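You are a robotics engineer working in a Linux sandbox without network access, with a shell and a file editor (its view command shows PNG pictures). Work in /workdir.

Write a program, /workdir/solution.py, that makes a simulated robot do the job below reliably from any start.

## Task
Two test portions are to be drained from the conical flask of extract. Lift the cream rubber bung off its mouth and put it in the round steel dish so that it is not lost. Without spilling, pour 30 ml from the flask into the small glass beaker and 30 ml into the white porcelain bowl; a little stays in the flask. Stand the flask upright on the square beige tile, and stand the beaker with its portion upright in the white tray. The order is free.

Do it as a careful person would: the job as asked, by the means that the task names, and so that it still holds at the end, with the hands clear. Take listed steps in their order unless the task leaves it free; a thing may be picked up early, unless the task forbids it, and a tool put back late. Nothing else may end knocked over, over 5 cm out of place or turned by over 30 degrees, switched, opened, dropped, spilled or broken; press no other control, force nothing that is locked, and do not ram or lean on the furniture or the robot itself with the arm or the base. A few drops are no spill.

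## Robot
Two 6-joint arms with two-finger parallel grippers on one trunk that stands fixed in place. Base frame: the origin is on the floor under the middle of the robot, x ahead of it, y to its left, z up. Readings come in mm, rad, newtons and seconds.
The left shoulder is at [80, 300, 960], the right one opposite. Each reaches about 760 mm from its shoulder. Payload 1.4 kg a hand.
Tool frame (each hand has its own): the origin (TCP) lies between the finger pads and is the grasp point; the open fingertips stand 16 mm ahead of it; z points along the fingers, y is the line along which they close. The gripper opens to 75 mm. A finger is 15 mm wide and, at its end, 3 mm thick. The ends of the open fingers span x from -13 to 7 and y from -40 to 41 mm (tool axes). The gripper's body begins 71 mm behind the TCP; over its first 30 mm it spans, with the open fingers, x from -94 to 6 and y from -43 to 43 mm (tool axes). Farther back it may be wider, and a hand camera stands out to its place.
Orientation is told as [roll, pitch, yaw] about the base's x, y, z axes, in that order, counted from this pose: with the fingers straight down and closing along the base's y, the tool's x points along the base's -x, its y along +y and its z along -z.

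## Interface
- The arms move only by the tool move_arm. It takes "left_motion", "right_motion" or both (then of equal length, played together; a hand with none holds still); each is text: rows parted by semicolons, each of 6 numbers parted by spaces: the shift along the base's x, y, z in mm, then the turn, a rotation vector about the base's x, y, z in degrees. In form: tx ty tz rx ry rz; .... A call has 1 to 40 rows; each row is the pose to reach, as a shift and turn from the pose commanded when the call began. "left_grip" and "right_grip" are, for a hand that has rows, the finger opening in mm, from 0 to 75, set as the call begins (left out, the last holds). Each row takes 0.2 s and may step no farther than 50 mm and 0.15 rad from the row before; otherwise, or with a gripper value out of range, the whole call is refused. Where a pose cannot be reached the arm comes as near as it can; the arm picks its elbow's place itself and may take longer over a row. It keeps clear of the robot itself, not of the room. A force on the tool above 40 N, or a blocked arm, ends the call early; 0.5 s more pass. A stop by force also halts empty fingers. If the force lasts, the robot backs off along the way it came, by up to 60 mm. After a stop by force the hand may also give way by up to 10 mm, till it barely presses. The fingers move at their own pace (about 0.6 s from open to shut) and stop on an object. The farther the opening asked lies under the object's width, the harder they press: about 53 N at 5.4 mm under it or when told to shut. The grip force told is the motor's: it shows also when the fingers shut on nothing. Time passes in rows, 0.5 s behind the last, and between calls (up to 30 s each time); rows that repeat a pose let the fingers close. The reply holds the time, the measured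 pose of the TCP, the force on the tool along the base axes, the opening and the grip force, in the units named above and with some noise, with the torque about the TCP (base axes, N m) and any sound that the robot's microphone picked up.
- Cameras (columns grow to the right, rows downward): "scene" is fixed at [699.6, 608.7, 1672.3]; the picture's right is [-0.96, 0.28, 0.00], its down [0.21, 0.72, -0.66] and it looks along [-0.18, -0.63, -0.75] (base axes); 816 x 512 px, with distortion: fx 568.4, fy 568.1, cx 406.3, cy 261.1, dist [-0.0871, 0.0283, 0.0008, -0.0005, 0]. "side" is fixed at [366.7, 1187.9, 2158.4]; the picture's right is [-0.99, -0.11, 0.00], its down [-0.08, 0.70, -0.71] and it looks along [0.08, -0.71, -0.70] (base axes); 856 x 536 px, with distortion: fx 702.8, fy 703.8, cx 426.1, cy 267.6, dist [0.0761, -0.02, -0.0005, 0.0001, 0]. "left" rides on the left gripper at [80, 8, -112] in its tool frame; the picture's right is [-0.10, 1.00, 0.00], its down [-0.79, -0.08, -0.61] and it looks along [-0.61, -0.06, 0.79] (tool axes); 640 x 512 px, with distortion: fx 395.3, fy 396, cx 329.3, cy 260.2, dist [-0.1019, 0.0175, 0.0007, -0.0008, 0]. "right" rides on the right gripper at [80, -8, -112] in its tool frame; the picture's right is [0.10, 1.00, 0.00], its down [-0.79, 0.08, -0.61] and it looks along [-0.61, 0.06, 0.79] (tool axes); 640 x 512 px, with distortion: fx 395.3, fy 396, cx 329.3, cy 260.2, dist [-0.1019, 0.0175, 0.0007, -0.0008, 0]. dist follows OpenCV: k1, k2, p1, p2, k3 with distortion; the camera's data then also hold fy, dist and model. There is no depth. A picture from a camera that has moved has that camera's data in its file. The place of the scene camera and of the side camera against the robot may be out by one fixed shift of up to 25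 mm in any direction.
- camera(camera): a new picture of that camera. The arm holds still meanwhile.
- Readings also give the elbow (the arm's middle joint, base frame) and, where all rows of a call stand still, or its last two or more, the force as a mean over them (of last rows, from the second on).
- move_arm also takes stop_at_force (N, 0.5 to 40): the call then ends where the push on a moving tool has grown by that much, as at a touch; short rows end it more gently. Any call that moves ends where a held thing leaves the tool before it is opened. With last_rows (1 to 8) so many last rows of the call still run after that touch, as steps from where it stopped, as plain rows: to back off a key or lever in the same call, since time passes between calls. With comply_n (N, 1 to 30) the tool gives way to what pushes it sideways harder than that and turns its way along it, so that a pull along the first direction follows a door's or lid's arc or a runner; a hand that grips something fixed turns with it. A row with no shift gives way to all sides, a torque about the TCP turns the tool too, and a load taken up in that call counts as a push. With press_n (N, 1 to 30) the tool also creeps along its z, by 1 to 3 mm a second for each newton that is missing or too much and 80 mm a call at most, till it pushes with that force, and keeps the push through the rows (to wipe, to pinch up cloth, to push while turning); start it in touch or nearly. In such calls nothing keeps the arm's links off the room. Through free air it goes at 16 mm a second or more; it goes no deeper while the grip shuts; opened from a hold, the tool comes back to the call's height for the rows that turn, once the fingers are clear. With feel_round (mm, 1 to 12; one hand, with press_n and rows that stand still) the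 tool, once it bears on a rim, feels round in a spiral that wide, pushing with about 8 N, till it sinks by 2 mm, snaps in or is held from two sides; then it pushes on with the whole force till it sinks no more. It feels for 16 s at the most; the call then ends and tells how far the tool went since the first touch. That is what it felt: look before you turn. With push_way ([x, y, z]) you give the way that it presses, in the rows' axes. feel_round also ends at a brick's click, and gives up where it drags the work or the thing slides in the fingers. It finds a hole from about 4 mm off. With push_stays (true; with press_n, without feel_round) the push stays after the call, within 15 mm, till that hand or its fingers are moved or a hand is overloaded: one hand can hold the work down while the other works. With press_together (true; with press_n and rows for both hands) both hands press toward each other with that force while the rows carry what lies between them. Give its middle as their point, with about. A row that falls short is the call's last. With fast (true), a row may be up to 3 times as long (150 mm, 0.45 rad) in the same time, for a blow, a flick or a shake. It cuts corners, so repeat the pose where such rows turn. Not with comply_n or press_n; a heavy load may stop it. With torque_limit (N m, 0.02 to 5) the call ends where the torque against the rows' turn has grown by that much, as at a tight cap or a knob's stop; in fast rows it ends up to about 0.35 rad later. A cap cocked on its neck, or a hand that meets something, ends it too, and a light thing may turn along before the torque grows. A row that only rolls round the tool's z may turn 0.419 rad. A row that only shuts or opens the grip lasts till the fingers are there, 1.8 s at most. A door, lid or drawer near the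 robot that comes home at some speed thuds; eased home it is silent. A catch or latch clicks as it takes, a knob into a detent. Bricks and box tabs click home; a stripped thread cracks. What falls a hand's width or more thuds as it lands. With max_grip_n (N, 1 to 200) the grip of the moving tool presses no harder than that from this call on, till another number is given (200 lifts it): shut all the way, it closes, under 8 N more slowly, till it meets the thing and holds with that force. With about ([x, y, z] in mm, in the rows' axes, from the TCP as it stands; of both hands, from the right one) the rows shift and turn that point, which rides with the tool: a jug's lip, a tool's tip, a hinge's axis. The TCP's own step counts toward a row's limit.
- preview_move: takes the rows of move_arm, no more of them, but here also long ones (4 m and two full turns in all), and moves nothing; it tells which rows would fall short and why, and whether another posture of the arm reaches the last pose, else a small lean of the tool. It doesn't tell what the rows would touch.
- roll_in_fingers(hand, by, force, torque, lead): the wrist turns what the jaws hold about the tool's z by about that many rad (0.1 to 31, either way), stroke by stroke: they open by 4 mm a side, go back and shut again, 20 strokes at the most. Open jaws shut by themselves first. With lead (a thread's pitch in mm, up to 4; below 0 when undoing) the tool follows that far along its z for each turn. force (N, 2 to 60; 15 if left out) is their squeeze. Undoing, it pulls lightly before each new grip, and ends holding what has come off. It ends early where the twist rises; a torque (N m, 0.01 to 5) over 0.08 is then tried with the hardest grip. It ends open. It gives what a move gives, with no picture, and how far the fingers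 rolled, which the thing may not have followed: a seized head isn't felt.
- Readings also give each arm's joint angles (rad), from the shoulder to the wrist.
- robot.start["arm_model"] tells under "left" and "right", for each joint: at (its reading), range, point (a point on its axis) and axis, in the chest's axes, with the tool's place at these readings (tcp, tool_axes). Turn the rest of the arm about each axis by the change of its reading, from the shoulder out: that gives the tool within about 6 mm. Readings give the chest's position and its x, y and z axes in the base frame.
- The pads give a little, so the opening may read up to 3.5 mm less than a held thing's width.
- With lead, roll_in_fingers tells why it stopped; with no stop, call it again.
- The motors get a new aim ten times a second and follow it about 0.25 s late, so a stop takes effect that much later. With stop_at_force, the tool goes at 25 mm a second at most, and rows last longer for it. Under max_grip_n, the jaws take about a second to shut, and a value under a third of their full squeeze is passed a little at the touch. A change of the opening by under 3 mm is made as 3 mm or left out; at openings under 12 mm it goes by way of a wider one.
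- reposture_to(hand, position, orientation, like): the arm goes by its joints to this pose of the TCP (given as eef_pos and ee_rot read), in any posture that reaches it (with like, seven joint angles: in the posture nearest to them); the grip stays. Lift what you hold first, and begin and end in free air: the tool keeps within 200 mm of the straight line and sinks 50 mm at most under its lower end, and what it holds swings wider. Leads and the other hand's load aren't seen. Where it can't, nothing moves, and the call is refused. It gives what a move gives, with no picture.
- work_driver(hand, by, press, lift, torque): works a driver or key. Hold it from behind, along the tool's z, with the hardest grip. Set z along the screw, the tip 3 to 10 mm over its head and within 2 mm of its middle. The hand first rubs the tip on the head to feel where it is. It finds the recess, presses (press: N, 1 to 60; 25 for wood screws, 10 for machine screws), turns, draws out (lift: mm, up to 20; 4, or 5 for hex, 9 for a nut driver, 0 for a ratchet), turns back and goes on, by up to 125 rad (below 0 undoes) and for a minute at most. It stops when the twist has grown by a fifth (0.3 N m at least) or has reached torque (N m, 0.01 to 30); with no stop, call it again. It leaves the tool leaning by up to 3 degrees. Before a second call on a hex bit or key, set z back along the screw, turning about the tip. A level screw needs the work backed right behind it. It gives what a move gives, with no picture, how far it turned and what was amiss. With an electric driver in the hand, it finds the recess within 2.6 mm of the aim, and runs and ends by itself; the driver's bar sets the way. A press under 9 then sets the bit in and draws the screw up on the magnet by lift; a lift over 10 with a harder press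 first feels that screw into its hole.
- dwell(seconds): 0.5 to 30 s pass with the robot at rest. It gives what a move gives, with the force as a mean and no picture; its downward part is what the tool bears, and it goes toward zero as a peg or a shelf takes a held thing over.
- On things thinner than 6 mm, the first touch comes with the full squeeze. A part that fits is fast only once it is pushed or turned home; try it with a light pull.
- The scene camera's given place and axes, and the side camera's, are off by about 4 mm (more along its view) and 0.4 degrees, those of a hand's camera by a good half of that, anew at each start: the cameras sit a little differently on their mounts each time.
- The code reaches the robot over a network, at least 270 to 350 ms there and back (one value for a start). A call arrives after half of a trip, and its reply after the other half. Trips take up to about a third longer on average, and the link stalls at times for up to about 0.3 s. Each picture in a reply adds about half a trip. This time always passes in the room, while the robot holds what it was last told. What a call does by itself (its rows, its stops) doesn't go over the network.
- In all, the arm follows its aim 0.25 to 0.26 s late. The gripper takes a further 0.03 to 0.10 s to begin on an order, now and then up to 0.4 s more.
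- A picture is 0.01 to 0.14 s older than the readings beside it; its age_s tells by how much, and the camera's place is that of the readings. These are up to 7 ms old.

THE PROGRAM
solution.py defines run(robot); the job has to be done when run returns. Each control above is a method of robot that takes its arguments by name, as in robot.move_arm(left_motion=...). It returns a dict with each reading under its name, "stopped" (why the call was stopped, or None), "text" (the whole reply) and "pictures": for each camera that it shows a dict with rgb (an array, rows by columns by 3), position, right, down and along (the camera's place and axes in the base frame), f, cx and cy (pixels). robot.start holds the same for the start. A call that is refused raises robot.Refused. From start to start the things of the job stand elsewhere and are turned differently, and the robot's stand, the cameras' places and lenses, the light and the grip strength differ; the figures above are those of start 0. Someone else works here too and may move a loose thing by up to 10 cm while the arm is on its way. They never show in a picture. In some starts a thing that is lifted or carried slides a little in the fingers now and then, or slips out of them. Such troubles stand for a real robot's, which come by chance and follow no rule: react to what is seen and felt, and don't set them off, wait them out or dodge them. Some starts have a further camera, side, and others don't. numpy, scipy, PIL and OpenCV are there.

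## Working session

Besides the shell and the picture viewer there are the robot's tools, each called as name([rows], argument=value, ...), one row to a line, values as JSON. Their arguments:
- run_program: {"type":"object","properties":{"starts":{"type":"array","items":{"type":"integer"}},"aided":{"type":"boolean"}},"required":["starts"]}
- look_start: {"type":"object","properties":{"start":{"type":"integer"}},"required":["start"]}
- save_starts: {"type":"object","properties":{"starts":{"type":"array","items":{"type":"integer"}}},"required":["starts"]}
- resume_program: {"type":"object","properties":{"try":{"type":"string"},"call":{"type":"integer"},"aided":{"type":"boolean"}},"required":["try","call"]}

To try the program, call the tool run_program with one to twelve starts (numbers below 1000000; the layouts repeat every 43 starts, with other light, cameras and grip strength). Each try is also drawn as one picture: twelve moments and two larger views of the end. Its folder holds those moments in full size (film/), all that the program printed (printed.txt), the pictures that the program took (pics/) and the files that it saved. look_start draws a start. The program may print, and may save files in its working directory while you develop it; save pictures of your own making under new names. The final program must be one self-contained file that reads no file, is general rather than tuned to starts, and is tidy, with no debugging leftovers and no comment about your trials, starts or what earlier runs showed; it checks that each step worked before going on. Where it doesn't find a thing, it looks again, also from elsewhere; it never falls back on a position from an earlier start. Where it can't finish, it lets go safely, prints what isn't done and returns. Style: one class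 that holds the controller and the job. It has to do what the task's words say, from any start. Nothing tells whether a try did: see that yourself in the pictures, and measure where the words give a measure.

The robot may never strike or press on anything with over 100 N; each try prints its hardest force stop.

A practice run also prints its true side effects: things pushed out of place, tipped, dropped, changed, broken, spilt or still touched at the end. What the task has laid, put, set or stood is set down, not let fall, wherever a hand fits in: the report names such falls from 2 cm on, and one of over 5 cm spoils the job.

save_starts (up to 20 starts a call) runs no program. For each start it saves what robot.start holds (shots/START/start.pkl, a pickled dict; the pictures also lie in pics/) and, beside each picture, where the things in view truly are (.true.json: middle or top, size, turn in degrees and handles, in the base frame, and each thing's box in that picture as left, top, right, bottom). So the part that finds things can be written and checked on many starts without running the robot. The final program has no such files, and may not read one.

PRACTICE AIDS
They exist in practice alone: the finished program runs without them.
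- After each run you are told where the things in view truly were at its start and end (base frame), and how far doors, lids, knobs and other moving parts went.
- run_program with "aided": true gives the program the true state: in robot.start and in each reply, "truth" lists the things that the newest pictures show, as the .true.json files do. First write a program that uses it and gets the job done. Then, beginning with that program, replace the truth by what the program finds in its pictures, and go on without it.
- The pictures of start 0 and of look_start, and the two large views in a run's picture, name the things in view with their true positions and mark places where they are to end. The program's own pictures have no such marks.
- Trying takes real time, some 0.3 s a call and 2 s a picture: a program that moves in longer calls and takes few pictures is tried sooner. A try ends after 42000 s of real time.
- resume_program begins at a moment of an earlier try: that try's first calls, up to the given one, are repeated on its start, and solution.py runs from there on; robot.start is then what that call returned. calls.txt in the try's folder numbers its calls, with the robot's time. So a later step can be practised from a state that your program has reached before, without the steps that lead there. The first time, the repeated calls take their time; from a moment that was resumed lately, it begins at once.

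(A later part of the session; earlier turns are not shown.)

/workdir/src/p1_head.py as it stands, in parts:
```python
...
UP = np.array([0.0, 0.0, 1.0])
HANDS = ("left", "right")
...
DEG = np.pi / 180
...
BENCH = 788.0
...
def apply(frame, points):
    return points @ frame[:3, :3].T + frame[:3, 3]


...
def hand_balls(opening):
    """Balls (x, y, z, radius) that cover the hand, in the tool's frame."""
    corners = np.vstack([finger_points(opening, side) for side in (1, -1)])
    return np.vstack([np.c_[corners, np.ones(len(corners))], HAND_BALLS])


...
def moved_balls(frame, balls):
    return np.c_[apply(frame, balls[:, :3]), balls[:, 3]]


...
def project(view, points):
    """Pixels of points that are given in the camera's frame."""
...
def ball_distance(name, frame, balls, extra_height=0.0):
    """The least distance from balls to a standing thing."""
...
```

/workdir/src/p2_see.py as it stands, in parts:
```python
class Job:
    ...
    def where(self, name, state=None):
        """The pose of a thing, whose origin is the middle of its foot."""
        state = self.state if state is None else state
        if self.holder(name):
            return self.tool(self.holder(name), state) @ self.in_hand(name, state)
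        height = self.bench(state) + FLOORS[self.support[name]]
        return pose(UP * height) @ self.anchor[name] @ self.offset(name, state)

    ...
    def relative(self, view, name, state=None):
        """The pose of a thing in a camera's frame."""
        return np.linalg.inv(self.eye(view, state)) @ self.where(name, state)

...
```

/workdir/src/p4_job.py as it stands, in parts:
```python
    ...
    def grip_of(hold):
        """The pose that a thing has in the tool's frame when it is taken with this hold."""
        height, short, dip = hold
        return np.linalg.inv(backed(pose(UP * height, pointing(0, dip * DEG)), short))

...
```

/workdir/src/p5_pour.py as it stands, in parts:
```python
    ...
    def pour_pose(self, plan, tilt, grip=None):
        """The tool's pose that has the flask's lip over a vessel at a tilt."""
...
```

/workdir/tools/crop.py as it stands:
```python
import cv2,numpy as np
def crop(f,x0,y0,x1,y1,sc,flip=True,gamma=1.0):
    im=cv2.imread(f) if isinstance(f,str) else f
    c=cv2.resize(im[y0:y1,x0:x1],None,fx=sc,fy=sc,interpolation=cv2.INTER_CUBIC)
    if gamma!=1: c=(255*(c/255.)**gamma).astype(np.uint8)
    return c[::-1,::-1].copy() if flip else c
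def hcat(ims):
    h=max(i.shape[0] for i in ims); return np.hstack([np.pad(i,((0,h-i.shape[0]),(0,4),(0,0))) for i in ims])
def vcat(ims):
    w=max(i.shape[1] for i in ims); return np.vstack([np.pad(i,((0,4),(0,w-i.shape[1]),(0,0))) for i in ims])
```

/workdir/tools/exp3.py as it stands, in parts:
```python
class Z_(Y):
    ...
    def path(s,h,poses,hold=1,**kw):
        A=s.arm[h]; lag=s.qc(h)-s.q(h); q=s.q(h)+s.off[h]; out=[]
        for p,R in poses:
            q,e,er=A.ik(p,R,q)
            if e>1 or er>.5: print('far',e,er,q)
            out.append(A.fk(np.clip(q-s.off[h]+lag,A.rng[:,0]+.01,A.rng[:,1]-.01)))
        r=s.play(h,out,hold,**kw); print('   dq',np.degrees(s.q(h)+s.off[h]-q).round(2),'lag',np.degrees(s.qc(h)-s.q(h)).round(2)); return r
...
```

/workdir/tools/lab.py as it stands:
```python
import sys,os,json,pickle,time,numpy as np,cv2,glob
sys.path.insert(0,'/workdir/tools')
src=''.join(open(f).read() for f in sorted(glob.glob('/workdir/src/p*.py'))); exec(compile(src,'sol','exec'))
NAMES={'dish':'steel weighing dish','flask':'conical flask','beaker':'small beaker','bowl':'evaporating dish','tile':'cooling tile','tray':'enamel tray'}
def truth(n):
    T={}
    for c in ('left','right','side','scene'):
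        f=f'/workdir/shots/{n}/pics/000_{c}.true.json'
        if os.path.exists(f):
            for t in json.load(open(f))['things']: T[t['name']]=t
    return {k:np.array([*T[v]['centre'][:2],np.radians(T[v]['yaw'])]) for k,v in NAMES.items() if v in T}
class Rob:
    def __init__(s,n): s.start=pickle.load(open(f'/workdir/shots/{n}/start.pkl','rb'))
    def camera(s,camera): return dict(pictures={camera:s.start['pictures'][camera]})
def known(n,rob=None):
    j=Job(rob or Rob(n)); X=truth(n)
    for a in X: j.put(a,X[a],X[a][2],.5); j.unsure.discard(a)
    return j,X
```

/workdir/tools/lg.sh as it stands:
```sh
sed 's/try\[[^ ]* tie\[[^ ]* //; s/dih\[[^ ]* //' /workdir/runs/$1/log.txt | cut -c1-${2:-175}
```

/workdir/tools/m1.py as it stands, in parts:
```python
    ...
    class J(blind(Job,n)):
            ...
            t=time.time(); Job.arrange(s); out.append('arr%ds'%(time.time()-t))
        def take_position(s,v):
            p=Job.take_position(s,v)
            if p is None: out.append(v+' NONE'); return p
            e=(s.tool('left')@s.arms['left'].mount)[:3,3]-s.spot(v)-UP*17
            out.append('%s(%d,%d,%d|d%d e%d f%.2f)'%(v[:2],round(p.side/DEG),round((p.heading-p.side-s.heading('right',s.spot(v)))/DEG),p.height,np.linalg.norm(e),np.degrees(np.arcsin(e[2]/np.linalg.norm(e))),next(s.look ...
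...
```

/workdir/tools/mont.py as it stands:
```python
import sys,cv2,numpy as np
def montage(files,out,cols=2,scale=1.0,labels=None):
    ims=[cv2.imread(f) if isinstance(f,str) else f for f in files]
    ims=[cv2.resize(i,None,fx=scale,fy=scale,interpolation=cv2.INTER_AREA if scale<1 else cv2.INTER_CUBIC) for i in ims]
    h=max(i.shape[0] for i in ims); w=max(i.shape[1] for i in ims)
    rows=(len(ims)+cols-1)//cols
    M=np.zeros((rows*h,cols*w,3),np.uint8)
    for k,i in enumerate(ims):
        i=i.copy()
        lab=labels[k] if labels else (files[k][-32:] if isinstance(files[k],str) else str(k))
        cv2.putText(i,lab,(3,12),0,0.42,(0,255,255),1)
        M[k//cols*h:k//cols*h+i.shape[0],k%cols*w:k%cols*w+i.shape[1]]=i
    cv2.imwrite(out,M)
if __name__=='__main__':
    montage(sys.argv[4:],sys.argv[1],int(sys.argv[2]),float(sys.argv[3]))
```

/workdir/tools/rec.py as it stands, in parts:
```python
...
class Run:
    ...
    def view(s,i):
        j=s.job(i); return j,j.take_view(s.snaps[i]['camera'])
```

```bash
cd /workdir; for n in 0 15 18 1 27 24 13 25 12 5 31 8; do echo "== $n $(tail -1 runs/012_start$n/log.txt)"; grep -E "GAUGE|TROUBLE|SHORT|take_position" runs/012_start$n/log.txt | sed 's/ #[0-9]* p[0-9]* */ /; s/take_position//; s/vessel=.*heading/h/' | cut -c1-110; done
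```

```text
== 0 4200  454.2 #299 p193  end
 298  146.5  bowl -> . (h=(2.2499776631982082), side=1.0471975511965976, height=22)
 798  169.6 GAUGE bowl tilt 91.6/91 [2.0, 19.3, 1.8] snap 62
1168  175.0 GAUGE bowl tilt 94.1/93 [15.6, 16.6, 17.3] snap 65
1508  180.4 GAUGE bowl tilt 96.0/95 [30.3, 29.3, 33.1] snap 68
1782  197.8 GAUGE bowl tilt 3.5/3 [36.4, 36.3, 36.4] snap 75
1844  218.0  beaker -> . (h=(2.375847768277847), side=1.0471975511965976, height=22)
2344  241.5 GAUGE beaker tilt 97.8/97 [0.0, 0.0, 0.0] snap 94
2634  246.8 GAUGE beaker tilt 100.3/99 [0.0, 18.4, 20.4] snap 97
2920  252.1 GAUGE beaker tilt 102.2/101 [21.5, 24.7, 25.1] snap 100
3053  257.5 GAUGE beaker tilt 103.1/102 [27.6, 27.8, 28.0] snap 103
3148  262.8 GAUGE beaker tilt 103.8/102 [30.2, 30.1, 30.3] snap 106
3374  280.2 GAUGE beaker tilt 4.4/3 [27.4, 27.6, 27.4] snap 113
3709  303.5  beaker -> . (h=(2.204066099118181), side=1.2217304763960306, height=22)
3885  327.4 GAUGE beaker tilt 103.0/104 [29.1, 28.9, 28.4] snap 140
3902  332.8 GAUGE beaker tilt 103.4/105 [28.8, 28.6, 28.7] snap 143
3918  338.2 GAUGE beaker tilt 104.3/106 [28.5, 28.7, 28.8] snap 146
3933  343.6 GAUGE beaker tilt 104.9/106 [28.5, 28.9, 28.3] snap 149
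3948  348.9 GAUGE beaker tilt 105.7/107 [28.7, 28.8, 29.0] snap 152
3963  354.1 GAUGE beaker tilt 105.9/107 [28.7, 28.6, 28.8] snap 155
4013  371.8 GAUGE beaker tilt 1.4/2 [28.9, 28.6, 28.6] snap 162
4136  424.6 GAUGE beaker tilt 0.0/0 [29.2, 29.3, 29.4] snap 178
== 15 4200  487.4 #310 p193  end
 283  138.6  bowl -> . (h=(2.3662344051924706), side=1.0471975511965976, height=22)
 772  160.7 GAUGE bowl tilt 91.5/91 [16.4, 15.7, 1.4] snap 62
1115  165.9 GAUGE bowl tilt 93.3/93 [8.9, 12.0, 13.2] snap 65
1458  171.1 GAUGE bowl tilt 95.6/95 [31.8, 29.8, 32.6] snap 68
1663  187.9 GAUGE bowl tilt 1.3/1 [36.7, 36.8, 36.8] snap 75
1728  207.9  beaker -> . (h=(2.479825214845618), side=1.0471975511965976, height=22)
2219  230.9 GAUGE beaker tilt 97.8/97 [0.0, 0.0, 0.0] snap 94
2520  236.2 GAUGE beaker tilt 100.5/100 [19.3, 17.0, 19.3] snap 97
2791  241.4 GAUGE beaker tilt 102.2/101 [24.0, 25.9, 24.3] snap 100
2930  246.6 GAUGE beaker tilt 102.8/102 [29.2, 29.2, 29.4] snap 103
3228  263.7 GAUGE beaker tilt 1.1/2 [26.7, 26.7, 26.5] snap 110
3494  285.7 GAUGE beaker tilt 102.7/103 [30.4, 30.6, 30.4] snap 121
3545  290.9 GAUGE beaker tilt 103.1/103 [31.1, 30.9, 31.0] snap 124
3564  296.1 GAUGE beaker tilt 103.6/104 [28.3, 27.9, 28.4] snap 127
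3581  301.2 GAUGE beaker tilt 104.2/104 [28.0, 28.3, 28.0] snap 130
3597  306.4 GAUGE beaker tilt 105.0/105 [28.1, 28.2, 28.3] snap 133
3615  311.5 GAUGE beaker tilt 105.6/105 [28.0, 27.9, 28.1] snap 136
3632  316.7 GAUGE beaker tilt 106.1/106 [28.0, 28.2, 28.1] snap 139
3684  334.3 GAUGE beaker tilt 0.5/1 [28.1, 28.1, 28.0] snap 146
3805  383.0 GAUGE bowl tilt 0.0/0 [37.0, 37.0, 37.0] snap 162
== 18 3656  389.2 #260 p166  end
 276  131.7  bowl -> . (h=(2.0110669996159865), side=1.0471975511965976, height=22)
 826  154.2 GAUGE bowl tilt 91.7/92 [10.8, 8.3, 6.5] snap 62
1201  159.6 GAUGE bowl tilt 94.1/94 [27.3, 30.3, 30.5] snap 65
1403  176.6 GAUGE bowl tilt 2.1/4 [35.2, 35.3, 35.3] snap 72
1463  196.0  beaker -> . (h=(2.1534648726434513), side=1.0471975511965976, height=22)
1892  218.6 GAUGE beaker tilt 96.0/95 [0.0, 0.0, 0.0] snap 91
2197  224.0 GAUGE beaker tilt 98.3/97 [14.3, 13.6, 15.6] snap 94
2498  229.4 GAUGE beaker tilt 101.2/100 [25.7, 25.0, 24.5] snap 97
2688  234.7 GAUGE beaker tilt 101.6/101 [27.7, 27.9, 27.8] snap 100
2836  240.0 GAUGE beaker tilt 102.4/101 [28.5, 28.7, 28.7] snap 103
2958  245.3 GAUGE beaker tilt 102.4/101 [27.9, 27.7, 27.8] snap 106
3055  250.6 GAUGE beaker tilt 102.8/102 [27.2, 27.1, 27.1] snap 109
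3110  255.9 GAUGE beaker tilt 103.2/102 [27.9, 28.2, 28.3] snap 112
3128  261.2 GAUGE beaker tilt 103.5/103 [28.1, 28.4, 28.3] snap 115
3145  266.5 GAUGE beaker tilt 103.9/103 [28.1, 28.1, 28.1] snap 118
3162  271.8 GAUGE beaker tilt 103.9/103 [28.1, 28.0, 28.0] snap 121
3215  289.1 GAUGE beaker tilt 0.6/1 [28.0, 28.0, 28.1] snap 128
3339  338.0 GAUGE beaker tilt 0.0/0 [31.6, 31.9, 31.9] snap 144
== 1 3894  489.8 #309 p198  end
 292  144.9  bowl -> . (h=(2.281246950829317), side=1.0471975511965976, height=22)
 741  169.0 GAUGE bowl tilt 91.6/91 [1.7, 4.7, 2.5] snap 62
1130  174.6 GAUGE bowl tilt 94.2/94 [21.6, 26.1, 24.5] snap 65
1475  180.2 GAUGE bowl tilt 94.9/95 [33.1, 33.1, 34.7] snap 68
1666  197.8 GAUGE bowl tilt 0.4/0 [37.4, 37.4, 37.4] snap 75
1740  218.2  beaker -> . (h=(2.409361035668466), side=1.0471975511965976, height=22)
2218  242.1 GAUGE beaker tilt 96.4/95 [0.0, 0.0, 0.0] snap 94
2534  247.8 GAUGE beaker tilt 98.9/98 [14.6, 14.3, 15.5] snap 97
2827  253.2 GAUGE beaker tilt 101.4/100 [20.0, 21.6, 21.2] snap 100
3042  258.8 GAUGE beaker tilt 102.9/102 [25.5, 25.2, 25.2] snap 103
3150  264.4 GAUGE beaker tilt 103.7/103 [28.2, 28.9, 29.3] snap 106
3279  282.2 GAUGE beaker tilt 0.6/2 [26.9, 27.0, 26.9] snap 113
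3348  305.0 GAUGE beaker tilt 103.6/102 [26.9, 26.8, 26.9] snap 124
3366  310.6 GAUGE beaker tilt 104.3/103 [27.0, 27.0, 27.0] snap 127
3384  316.2 GAUGE beaker tilt 105.0/104 [27.0, 27.0, 26.8] snap 130
3400  321.9 GAUGE beaker tilt 105.9/105 [27.0, 27.1, 27.0] snap 133
3418  327.6 GAUGE beaker tilt 105.9/105 [26.9, 26.9, 27.1] snap 136
3472  346.0 GAUGE beaker tilt 0.3/2 [26.9, 26.8, 27.0] snap 143
3673  400.9 GAUGE bowl tilt 0.0/0 [37.5, 37.5, 37.5] snap 159
== 27 4201  346.6 #213 p137  end
 290  140.1  bowl -> . (h=(2.210035712317332), side=1.0471975511965976, height=22)
 666  164.6 GAUGE bowl tilt 91.4/91 [4.0, 4.2, 3.2] snap 62
1044  170.2 GAUGE bowl tilt 94.0/94 [23.9, 28.3, 27.2] snap 65
1296  187.8 GAUGE bowl tilt 1.1/1 [34.5, 34.5, 34.4] snap 72
1360  208.3  beaker -> . (h=(2.0042167486889166), side=1.0471975511965976, height=22)
1739  233.0 GAUGE beaker tilt 95.8/95 [0.0, 0.0, 0.0] snap 91
2028  238.7 GAUGE beaker tilt 98.1/98 [15.7, 16.1, 16.4] snap 94
2359  244.6 GAUGE beaker tilt 100.6/100 [23.7, 25.2, 26.1] snap 97
2544  250.3 GAUGE beaker tilt 101.5/101 [28.0, 27.9, 27.9] snap 100
2700  255.9 GAUGE beaker tilt 101.6/101 [28.4, 28.8, 29.1] snap 103
2827  261.6 GAUGE beaker tilt 101.6/101 [29.4, 29.6, 27.9] snap 106
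3157  279.7 GAUGE beaker tilt 4.2/5 [27.9, 27.9, 27.9] snap 113
== 24 3561  452.6 #290 p189  end
 293  138.8  bowl -> . (h=(2.6511398302828684), side=1.0471975511965976, height=22)
 711  161.7 GAUGE bowl tilt 91.5/91 [0.8, 1.7, 1.0] snap 62
1076  166.9 GAUGE bowl tilt 94.1/93 [18.5, 19.2, 19.0] snap 65
1418  172.6 GAUGE bowl tilt 95.9/95 [34.8, 34.9, 34.9] snap 68
1753  189.7 GAUGE bowl tilt 0.3/1 [39.8, 39.7, 39.6] snap 75
1818  209.9  beaker -> . (h=(2.0264563820699397), side=1.0471975511965976, height=22)
2184  233.2 GAUGE beaker tilt 97.1/96 [0.0, 0.0, 0.0] snap 94
2472  238.6 GAUGE beaker tilt 99.4/98 [0.0, 14.3, 12.7] snap 97
2749  243.8 GAUGE beaker tilt 102.3/101 [21.2, 15.2, 18.0] snap 100
2898  249.1 GAUGE beaker tilt 104.2/103 [26.1, 26.0, 26.0] snap 103
3019  254.4 GAUGE beaker tilt 104.3/103 [27.6, 27.6, 27.6] snap 106
3043  259.9 GAUGE beaker tilt 105.3/104 [25.8, 25.7, 25.8] snap 109
3095  277.2 GAUGE beaker tilt 1.2/2 [25.8, 25.9, 25.7] snap 116
3163  300.1 GAUGE beaker tilt 104.9/105 [25.7, 25.6, 25.6] snap 127
3179  305.4 GAUGE beaker tilt 105.5/105 [25.5, 25.5, 25.5] snap 130
3195  310.8 GAUGE beaker tilt 105.5/105 [25.7, 25.6, 25.7] snap 133
3244  328.8 GAUGE beaker tilt 1.5/1 [25.7, 25.4, 25.5] snap 140
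== 13 4097  609.4 #380 p238  end
 822  305.1  bowl -> . (h=(-0.6579817599434686), side=-1.1868238913561442, height=38)
1435  328.6 GAUGE bowl tilt 90.7/90 [0.0, 0.0, 0.0] snap 120
1780  334.2 GAUGE bowl tilt 93.7/93 [12.7, 14.2, 18.0] snap 123
2145  340.0 GAUGE bowl tilt 95.9/95 [30.6, 33.8, 32.7] snap 126
2524  357.2 GAUGE bowl tilt 0.2/1 [38.0, 38.1, 38.0] snap 133
2606  378.8  beaker -> . (h=(2.3607931236105877), side=1.0471975511965976, height=22)
3058  402.3 GAUGE beaker tilt 98.0/98 [0.0, 0.0, 0.0] snap 152
3292  407.7 GAUGE beaker tilt 100.5/101 [19.3, 19.9, 19.7] snap 155
3435  413.4 GAUGE beaker tilt 102.2/102 [26.1, 26.3, 26.0] snap 158
3539  419.0 GAUGE beaker tilt 103.1/103 [28.4, 28.0, 29.0] snap 161
3585  424.5 GAUGE beaker tilt 103.5/104 [26.5, 26.6, 26.6] snap 164
3605  430.0 GAUGE beaker tilt 104.2/104 [26.8, 26.6, 26.6] snap 167
3624  435.7 GAUGE beaker tilt 104.8/105 [26.6, 26.8, 26.7] snap 170
3645  441.3 GAUGE beaker tilt 105.3/105 [26.6, 26.6, 26.8] snap 173
3664  447.2 GAUGE beaker tilt 105.8/106 [26.7, 26.8, 26.8] snap 176
3683  452.8 GAUGE beaker tilt 106.4/106 [26.8, 26.8, 26.9] snap 179
3701  458.4 GAUGE beaker tilt 106.4/106 [26.7, 26.6, 26.7] snap 182
3757  476.4 GAUGE beaker tilt 0.7/1 [26.5, 26.5, 26.5] snap 189
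== 25 4205  513.7 #298 p190  end
 889  333.0  bowl -> . (h=(2.333206216023062), side=1.0471975511965976, height=22)
1363  357.2 GAUGE bowl tilt 91.6/91 [1.2, 1.8, 1.6] snap 120
1676  362.9 GAUGE bowl tilt 94.1/94 [15.9, 23.5, 22.3] snap 123
2003  368.6 GAUGE bowl tilt 95.0/94 [29.3, 29.7, 29.8] snap 126
2225  386.1 GAUGE bowl tilt 0.3/1 [34.8, 34.9, 35.0] snap 133
2304  407.9  beaker -> . (h=(2.08104504415021), side=1.2217304763960306, height=22)
2846  432.5 GAUGE beaker tilt 96.8/96 [0.0, 0.0, 0.0] snap 152
3117  437.9 GAUGE beaker tilt 99.3/99 [19.0, 17.5, 0.0] snap 155
3326  443.6 GAUGE beaker tilt 101.4/101 [23.1, 25.1, 25.3] snap 158
3456  449.4 GAUGE beaker tilt 102.2/102 [29.0, 28.6, 30.1] snap 161
3763  467.4 GAUGE beaker tilt 1.6/2 [26.4, 26.3, 26.2] snap 168
4003  491.2 GAUGE beaker tilt 101.9/101 [30.5, 30.2, 30.4] snap 179
4069  496.9 GAUGE beaker tilt 102.5/101 [31.2, 31.5, 31.7] snap 182
4124  502.8 GAUGE beaker tilt 102.5/101 [28.4, 31.8, 32.0] snap 185
== 12 4246  445.4 #281 p179  end
 603  244.3  bowl -> . (h=(2.2773534080161486), side=1.0471975511965976, height=22)
1006  267.0 GAUGE bowl tilt 91.5/92 [5.2, 3.3, 4.3] snap 103
1363  272.5 GAUGE bowl tilt 94.3/94 [22.7, 25.2, 26.8] snap 106
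1659  277.8 GAUGE bowl tilt 94.3/94 [31.5, 30.7, 31.4] snap 109
1829  294.7 GAUGE bowl tilt 0.7/1 [34.8, 34.7, 34.7] snap 116
1886  313.1  beaker -> . (h=(2.1915278810286813), side=1.2217304763960306, height=22)
2376  336.5 GAUGE beaker tilt 96.3/96 [0.0, 0.0, 0.0] snap 135
2684  341.8 GAUGE beaker tilt 98.8/99 [18.7, 20.3, 19.3] snap 138
2949  347.1 GAUGE beaker tilt 100.6/101 [25.1, 23.0, 22.5] snap 141
3102  352.4 GAUGE beaker tilt 102.0/102 [27.4, 27.4, 28.2] snap 144
3199  357.7 GAUGE beaker tilt 102.0/102 [28.7, 29.1, 29.0] snap 147
3428  375.1 GAUGE beaker tilt 0.5/2 [28.3, 28.3, 28.0] snap 154
== 5 3597  405.1 #262 p166  end
 276  138.7  bowl -> . (h=(2.339072036246704), side=1.0471975511965976, height=22)
 620  161.5 GAUGE bowl tilt 91.6/91 [0.0, 0.8, 0.3] snap 62
 973  166.9 GAUGE bowl tilt 94.3/93 [8.9, 12.7, 14.5] snap 65
1364  172.3 GAUGE bowl tilt 96.7/95 [33.5, 34.8, 36.3] snap 68
1581  189.6 GAUGE bowl tilt 0.8/2 [39.4, 39.4, 39.2] snap 75
1641  209.7  beaker -> . (h=(2.1760916111892525), side=1.2217304763960306, height=22)
2018  232.9 GAUGE beaker tilt 98.8/98 [0.0, 0.0, 0.0] snap 94
2318  238.4 GAUGE beaker tilt 100.9/100 [19.4, 18.5, 19.2] snap 97
2582  243.8 GAUGE beaker tilt 102.9/102 [24.9, 25.6, 26.3] snap 100
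2731  249.1 GAUGE beaker tilt 103.7/103 [27.6, 27.9, 28.3] snap 103
2780  254.5 GAUGE beaker tilt 103.7/103 [26.3, 26.5, 26.2] snap 106
2800  259.9 GAUGE beaker tilt 104.6/104 [26.4, 26.3, 26.5] snap 109
2819  265.2 GAUGE beaker tilt 105.1/104 [26.5, 26.4, 26.3] snap 112
2837  270.6 GAUGE beaker tilt 105.6/105 [26.4, 26.6, 26.5] snap 115
2855  276.0 GAUGE beaker tilt 106.3/106 [26.6, 26.7, 26.6] snap 118
2874  281.5 GAUGE beaker tilt 106.6/106 [26.6, 26.5, 26.5] snap 121
2927  298.9 GAUGE beaker tilt 0.5/1 [26.1, 26.1, 26.1] snap 128
3061  348.7 GAUGE beaker tilt 0.0/0 [27.1, 27.4, 27.8] snap 144
== 31 1052  337.0 #200 p120  end
 398  137.0 TROUBLE the fingers missed the bung
 570  172.9 TROUBLE the bung slipped out of the fingers
 718  222.7 TROUBLE the fingers missed the bung
== 8 4200  318.5 #204 p132  end
 271  131.3  bowl -> . (h=(2.556192426218196), side=1.0471975511965976, height=22)
 608  153.3 GAUGE bowl tilt 91.5/91 [0.0, 1.1, 0.0] snap 62
 945  158.4 GAUGE bowl tilt 94.1/93 [10.9, 18.1, 14.6] snap 65
1289  163.5 GAUGE bowl tilt 96.0/95 [30.9, 32.4, 31.9] snap 68
1572  180.2 GAUGE bowl tilt 4.4/1 [35.4, 35.5, 35.2] snap 75
1633  200.1  beaker -> . (h=(2.3481027367271894), side=1.0471975511965976, height=22)
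2093  222.7 GAUGE beaker tilt 98.3/97 [0.0, 0.0, 13.4] snap 94
2385  227.8 GAUGE beaker tilt 100.8/99 [18.9, 20.1, 20.1] snap 97
2660  232.9 GAUGE beaker tilt 102.6/101 [27.2, 26.5, 26.4] snap 100
2812  237.9 GAUGE beaker tilt 102.9/101 [27.6, 27.5, 27.6] snap 103
2941  243.0 GAUGE beaker tilt 103.6/102 [28.8, 29.1, 28.9] snap 106
3264  259.8 GAUGE beaker tilt 6.5/2 [27.3, 27.7, 27.6] snap 113
4118  310.1 GAUGE bowl tilt 0.0/0 [35.3, 35.3, 35.3] snap 129
```

View /workdir/runs/012_start1/film.png

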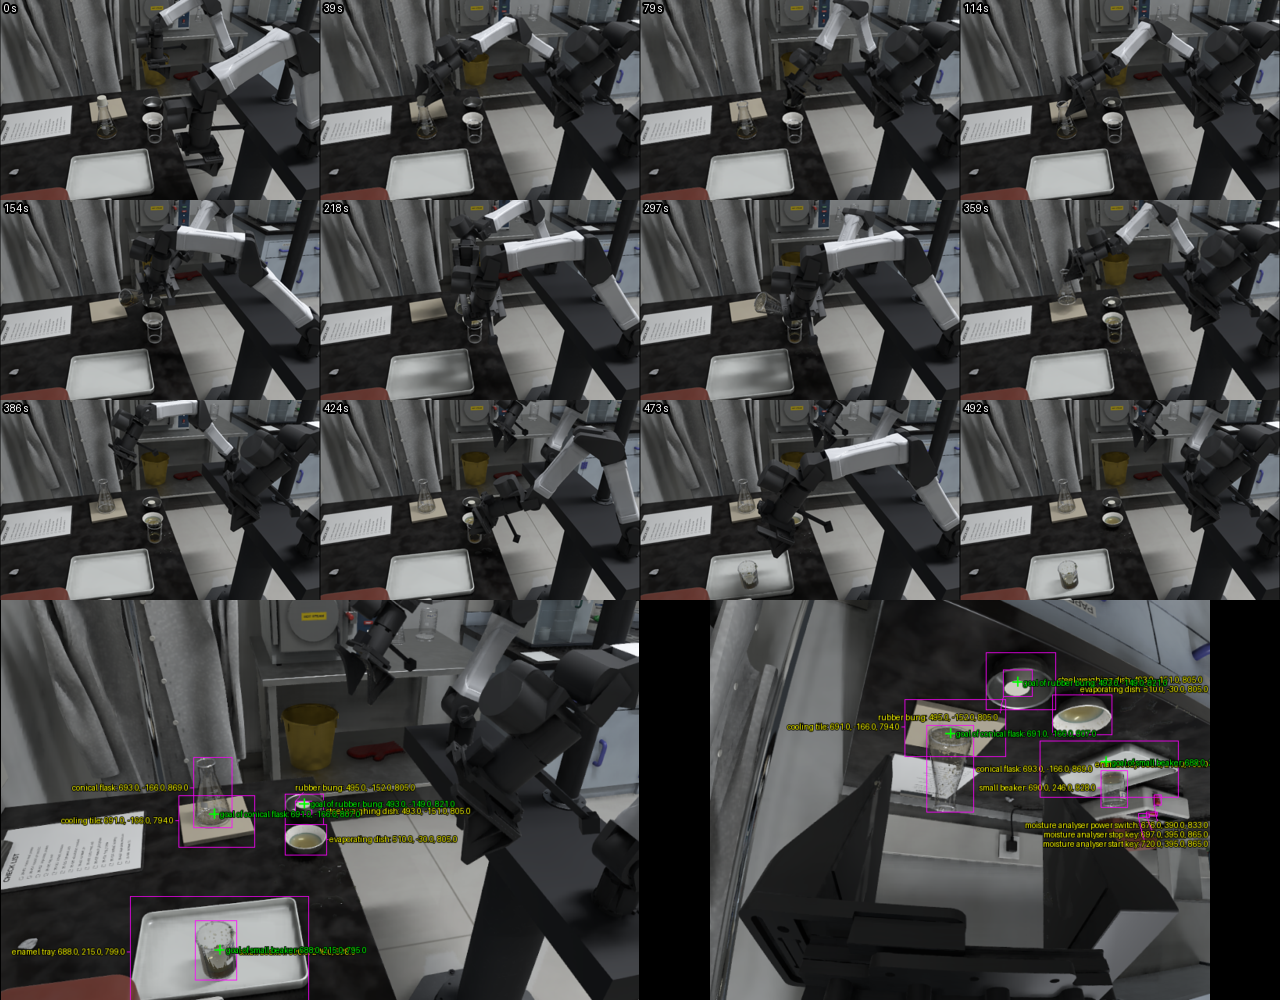

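```bash
cd /workdir; cat tools/rec.py tools/v1.py; ls runs/012_start1/pics | head -5; ls runs/012_start1/film
```

```text
from lab import *
from mont import montage
from crop import *
class Run:
    def __init__(s,name):
        s.dir='/workdir/runs/'+name; R=pickle.load(open(s.dir+'/rec.pkl','rb')); s.snaps=R['snaps']; s.calls=R['calls']
        s.files=sorted(glob.glob(s.dir+'/pics/*.png'),key=lambda f:int(os.path.basename(f).split('_')[0]))
        s.files=[f for f in s.files if not os.path.basename(f).startswith('000_')]
    def find(s,tag,cam=None): return [i for i,x in enumerate(s.snaps) if x['tag'].startswith(tag) and cam in (None,x['camera'])]
    def file(s,i): return s.files[s.snaps[i]['k']-1]
    def job(s,i):
        import copy
        x=s.snaps[i]; j=Job.__new__(Job); j.__dict__.update(copy.deepcopy(x['job'])); j.reply=x['reply']; j.random=np.random.default_rng(0); s.at=i; j.robot=s; return j
    def camera(s,camera):
        i=s.at
        while s.snaps[i]['camera']!=camera: i+=1
        d=dict(s.calls[s.snaps[i]['call']-1][2]['pictures'][camera]); d['rgb']=cv2.imread(s.file(i))[...,::-1]; s.at=i; return dict(pictures={camera:d})
    def view(s,i):
        j=s.job(i); return j,j.take_view(s.snaps[i]['camera'])
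from rec import *
def cropat(R,i,name,half,sc,z=17):
    j,v=R.view(i); F=j.relative(v,name); c=project(v,apply(F,UP*z)); s=v.focal[0]/apply(F,UP*z)[2]
    h=half*s; M=np.array([[sc/s,0,(h-c[0])*sc/s],[0,sc/s,(h-c[1])*sc/s]])
    im=cv2.warpAffine(v.rgb[...,::-1],M,(int(2*half*sc),)*2,flags=cv2.INTER_CUBIC)
    return im[::-1,::-1].copy() if v.camera in HANDS else im
if __name__=='__main__':
    R=Run(sys.argv[1]); name=sys.argv[2]; cam=sys.argv[3]
    idx=[i for i,x in enumerate(R.snaps) if x['camera']==cam and x['tag'].split(' ')[0] in ('empty','pour','back','up','rest')]
    ims=[cropat(R,i,name,52,2.5,17 if name=='bowl' else 36) for i in idx]
    montage(ims,'/workdir/view/a.png',5,1.0,['%d %s %.0f'%(i,R.snaps[i]['tag'],R.snaps[i]['t']) for i in idx])
000_left.json
000_left.png
000_right.json
000_right.png
000_scene.json
00_0s.png
01_39s.png
02_79s.png
03_114s.png
04_154s.png
05_218s.png
06_297s.png
07_359s.png
08_386s.png
09_424s.png
10_473s.png
11_492s.png
```

```bash
cd /workdir/tools; export OMP_NUM_THREADS=1 OPENBLAS_NUM_THREADS=1
cat > v1.py <<'EOF'
from rec import *
def cropat(R,i,name,half,sc,z=17):
    j,v=R.view(i); F=j.relative(v,name); c=project(v,apply(F,UP*z)); s=v.focal[0]/apply(F,UP*z)[2]
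    h=half*s; M=np.array([[sc/s,0,(h-c[0])*sc/s],[0,sc/s,(h-c[1])*sc/s]])
    im=cv2.warpAffine(v.rgb[...,::-1],M,(int(2*half*sc),)*2,flags=cv2.INTER_CUBIC)
    im=(255*(im/255.)**float(os.environ.get('G',0.7))).astype(np.uint8)
    return im[::-1,::-1].copy() if v.camera in HANDS else im
if __name__=='__main__':
    # v1.py half scale cols  RUN:name:z:i,j,k ...
    half,sc,cols=float(sys.argv[1]),float(sys.argv[2]),int(sys.argv[3]); ims=[];tags=[]
    for a in sys.argv[4:]:
        r,name,z,idx=a.split(':'); R=Run(r)
        for i in map(int,idx.split(',')):
            ims.append(cropat(R,i,name,half,sc,float(z))); tags.append('%s %d %s'%(r[9:],i,R.snaps[i]['tag'][6:]))
    montage(ims,'/workdir/view/a.png',cols,1.0,tags)
EOF
python v1.py 105 2 3 012_start1:bowl:30:62,65,68,75 012_start1:beaker:50:94,97,100,106,143
```

```text
(no output)
```

View /workdir/view/a.png

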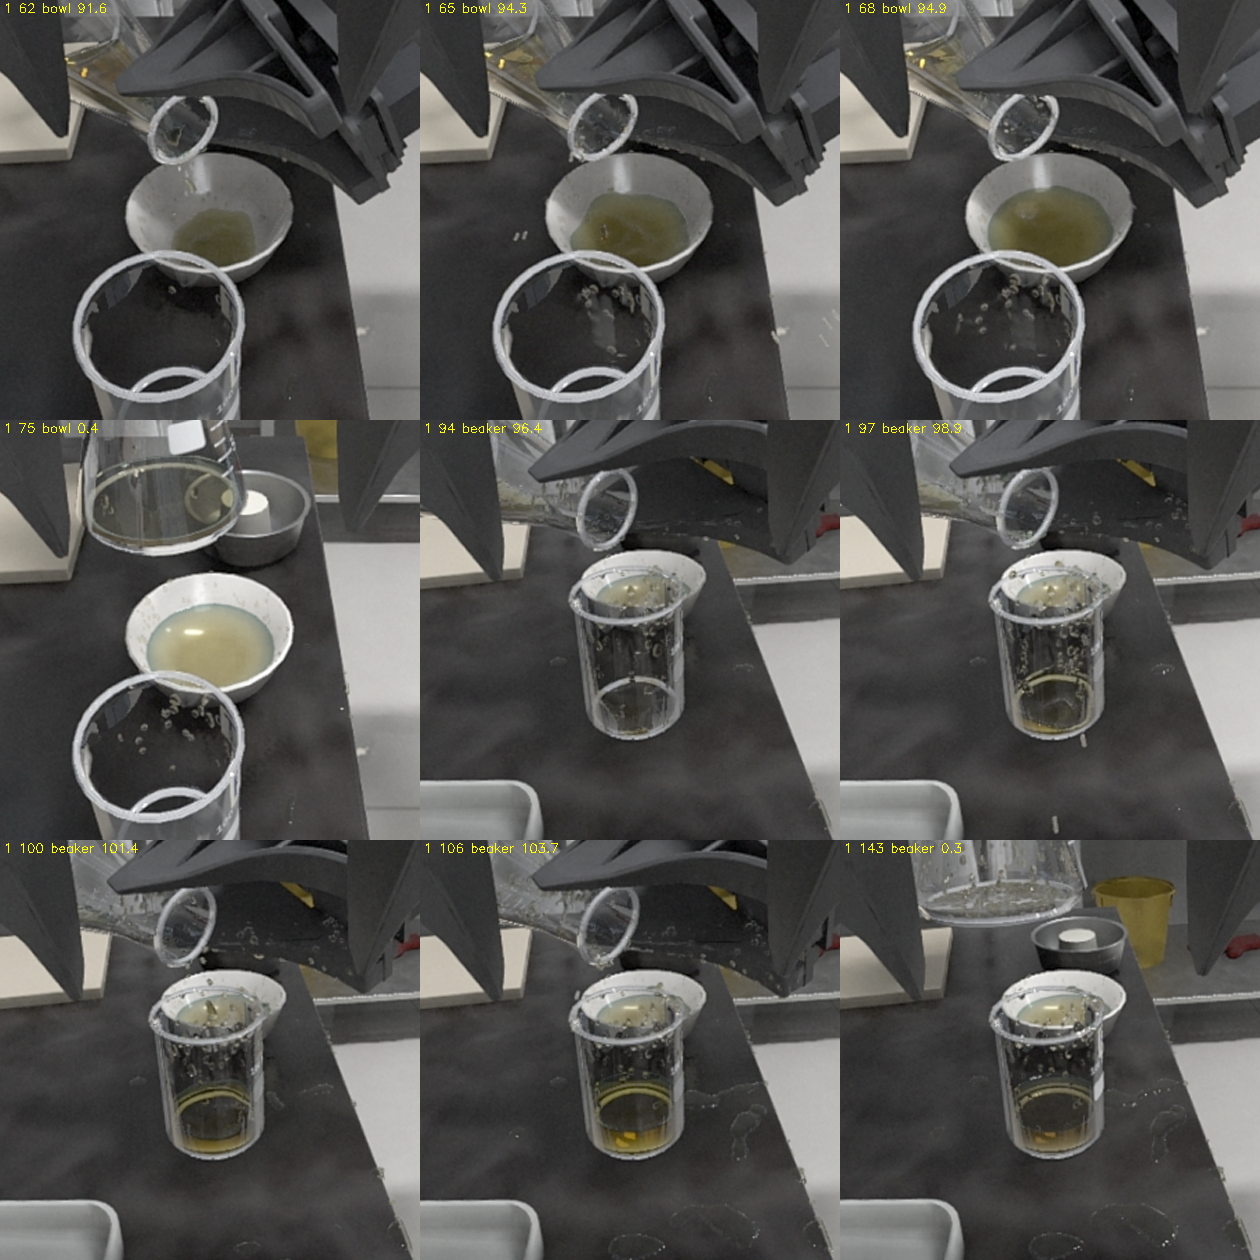

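```bash
cd /workdir/tools; export OMP_NUM_THREADS=1 OPENBLAS_NUM_THREADS=1
python v1.py 62 3.4 3 012_start15:bowl:45:62,65,68 012_start18:bowl:45:62,65 012_start15:beaker:70:94,97,98,100
```

```text
(no output)
```

View /workdir/view/a.png

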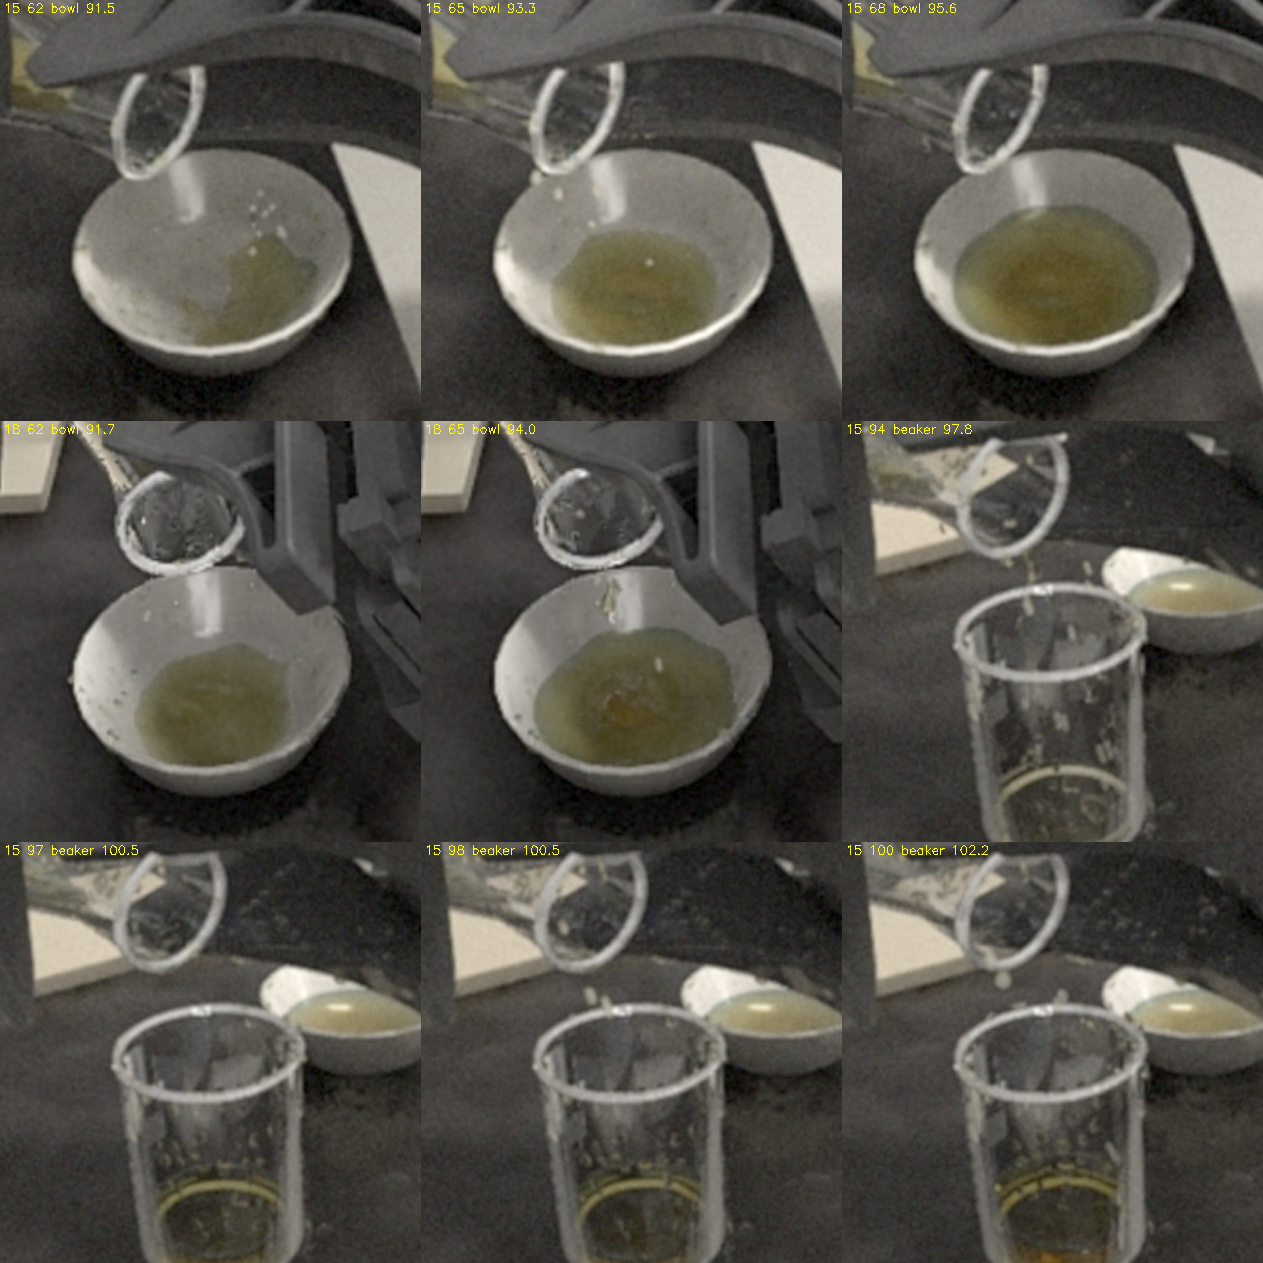

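```bash
cd /workdir/tools; export OMP_NUM_THREADS=1 OPENBLAS_NUM_THREADS=1
bash lg.sh 012_start15 150 | sed -n '38,62p'; sed -n '74,80p' ../runs/012_start15/calls.txt | cut -c1-120; cat > /tmp/a.py <<'EOF'
import sys; sys.path.insert(0,'/workdir/tools')
from rec import *
R=Run('012_start15'); print([ (c[0],list(c[2].get('pictures',{}))) for c in R.calls[70:78]])
print([(i,x['call'],x['camera']) for i,x in enumerate(R.snaps) if 38<i<50])
j,X=known(15)
for vessel in ('beaker','bowl'):
  for hold in ((108,5,18),(108,9,18),(108,5,34),(109,6,10),(116,8,3),(123,9,0)):
    g=j.grip_of(hold); out=[]
    for side in (30,40,50,60,70):
      for h in range(0,40):
        plan=SimpleNamespace(vessel=vessel,heading=0,side=side*DEG,height=h)
        d=min(min(ball_distance(vessel,j.where(vessel),B),(B[:,2]-B[:,3]).min()-BENCH) for t in (85,90,96,103) for B in [moved_balls(j.pour_pose(plan,t*DEG,g),hand_balls(37))])
        if d>3: break
      out.append(h)
    print(vessel,hold,out)
EOF
python /tmp/a.py
```

```text
 180   95.2 #53 p31     travel right -> True [555, 2, 976] dip 49 w 75.0 err [0.1, -0.5, -1.8] 0.3
 185   95.2 #56 p34     look r  bol[1,1,-1] flk[1,2,0] ber[1,0,1] | try 0.78 tie 0.81 bol 0.93 flk 0.70 ber 0.59 dih 0.47
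 190  100.6 #57 p34     travel right -> True [637, 38, 930] dip 18 w 75.0 err [0.4, 0.6, -1.1] 0.2
 195  100.6 #60 p37     look r  bol[1,1,-1] flk[1,2,0] ber[1,0,1] | try 0.72 tie 0.80 bol 0.90 flk 0.49 ber 0.76 dih 0.46
 200  105.6 #61 p37     straight right -> True [669, 60, 904] dip 18 w 75.0 err [2.1, -1.6, 0.2] 0.4
 204  105.6 #64 p40     look r  bol[0,1,-1] flk[0,2,0] ber[0,0,0] | try 0.69 tie 0.80 bol 0.90 flk 0.57 ber 0.76 dih 0.47
 208  110.0 #65 p40     straight right -> True [687, 68, 898] dip 18 w 75.0 err [-0.8, -0.1, -1.1] 0.4
 212  110.0 #68 p43     look r  bol[0,1,-1] flk[0,2,0] ber[0,0,0] | try 0.70 tie 0.83 bol 0.91 flk 0.58 ber 0.77 dih 0.50
 215  113.5 #69 p43     settle right -> 1.1 [687, 68, 898] dip 18 w 75.0 err [-0.1, -0.2, -1.1] 0.1
 215  113.5 #69 p43    reach_for right flask -> True [687, 68, 898] dip 18 w 75.0
 219  115.9 #70 p43    grip right -> 36.9 [687, 68, 899] dip 18 w 36.9
 229  120.7 #72 p43    straight right -> True [680, 63, 929] dip 19 w 36.9 err [0.1, 1.3, 12.7] 1.0
 235  120.7 #75 p46    look r  bol[0,1,-1] flk[-1,1,1] tilt 1.7/1 ber[0,0,0] | try 0.73 tie 0.84 bol 0.92 flk 0.65 ber 0.76 dih 0.52 slip 0.1
 235  120.7 #75 p46   pick right flask -> True [680, 64, 926] dip 19 w 36.9
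 241  124.8 #76 p46     travel left -> True [330, 287, 1020] dip 52 w 75.0 err [0.1, -1.6, 2.3] 0.4
 254  130.8 #77 p46     travel right -> True [519, -16, 983] dip 17 w 36.9 err [-0.3, 0.6, 1.4] 0.2
 263  130.8 #81 p50     look lr  bol[-1,1,-1] flk[-4,0,0] tilt 0.6/0 ber[-1,0,0] | try 0.81 tie 0.66 bol 0.87 flk 0.50 ber 0.78 dih 0.42 slip 0.1
 274  138.6 #82 p50     travel left -> True [491, 98, 958] dip 67 w 75.0 err [0.7, -1.0, -0.4] 0.2
 283  138.6 #86 p54     look lr  bol[-1,1,-1] flk[-3,1,1] tilt 0.3/0 ber[0,0,1] | try 0.86 tie 0.79 bol 0.88 flk 0.52 ber 0.74 dih 0.42 slip 0.1
 283  138.6 #86 p54    take_position bowl -> . (vessel='bowl', heading=(2.3662344051924706), side=1.0471975511965976, height=22)
 296  147.1 #87 p54    tip -> True 
 304  147.1 #91 p58    look lr  bol[-1,1,-2] flk[-2,0,-2] tilt 67.4/67 ber[-1,0,-1] | try 0.70 tie 0.83 bol 0.89 flk 0.61 ber 0.62 dih 0.48 slip 0.1
 325  153.0 #92 p58    tip -> True 
 391  153.0 #96 p62    look lr  bol[-1,1,-2] flk[-2,1,-3] tilt 80.8/80 ber[-1,0,0] | try 0.77 tie 0.81 bol 0.65 flk 0.49 ber 0.78 dih 0.42 slip 0.1
 562  158.7 #97 p62    tip -> True 
74 121.6 s camera
75 122.1 s camera
76 124.8 s move_arm
77 130.8 s move_arm
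78 131.2 s camera
79 131.7 s camera
80 132.2 s camera
[('move_arm', []), ('move_arm', []), ('camera', ['scene']), ('camera', ['side']), ('camera', ['right']), ('move_arm', []), ('move_arm', []), ('camera', ['scene'])]
[(39, 64, 'right'), (40, 66, 'scene'), (41, 67, 'side'), (42, 68, 'right'), (43, 73, 'scene'), (44, 74, 'side'), (45, 75, 'right'), (46, 78, 'scene'), (47, 79, 'side'), (48, 80, 'left'), (49, 81, 'right')]
beaker (108, 5, 18) [2, 5, 8, 11, 15]
beaker (108, 9, 18) [0, 2, 6, 9, 14]
beaker (108, 5, 34) [7, 11, 14, 17, 19]
beaker (109, 6, 10) [0, 2, 5, 8, 13]
beaker (116, 8, 3) [5, 8, 10, 11, 11]
beaker (123, 9, 0) [5, 7, 9, 10, 11]
bowl (108, 5, 18) [10, 12, 13, 13, 22]
bowl (108, 9, 18) [6, 9, 10, 11, 14]
bowl (108, 5, 34) [7, 14, 19, 25, 29]
bowl (109, 6, 10) [8, 10, 12, 12, 13]
bowl (116, 8, 3) [6, 8, 10, 11, 11]
bowl (123, 9, 0) [5, 7, 9, 10, 12]
```

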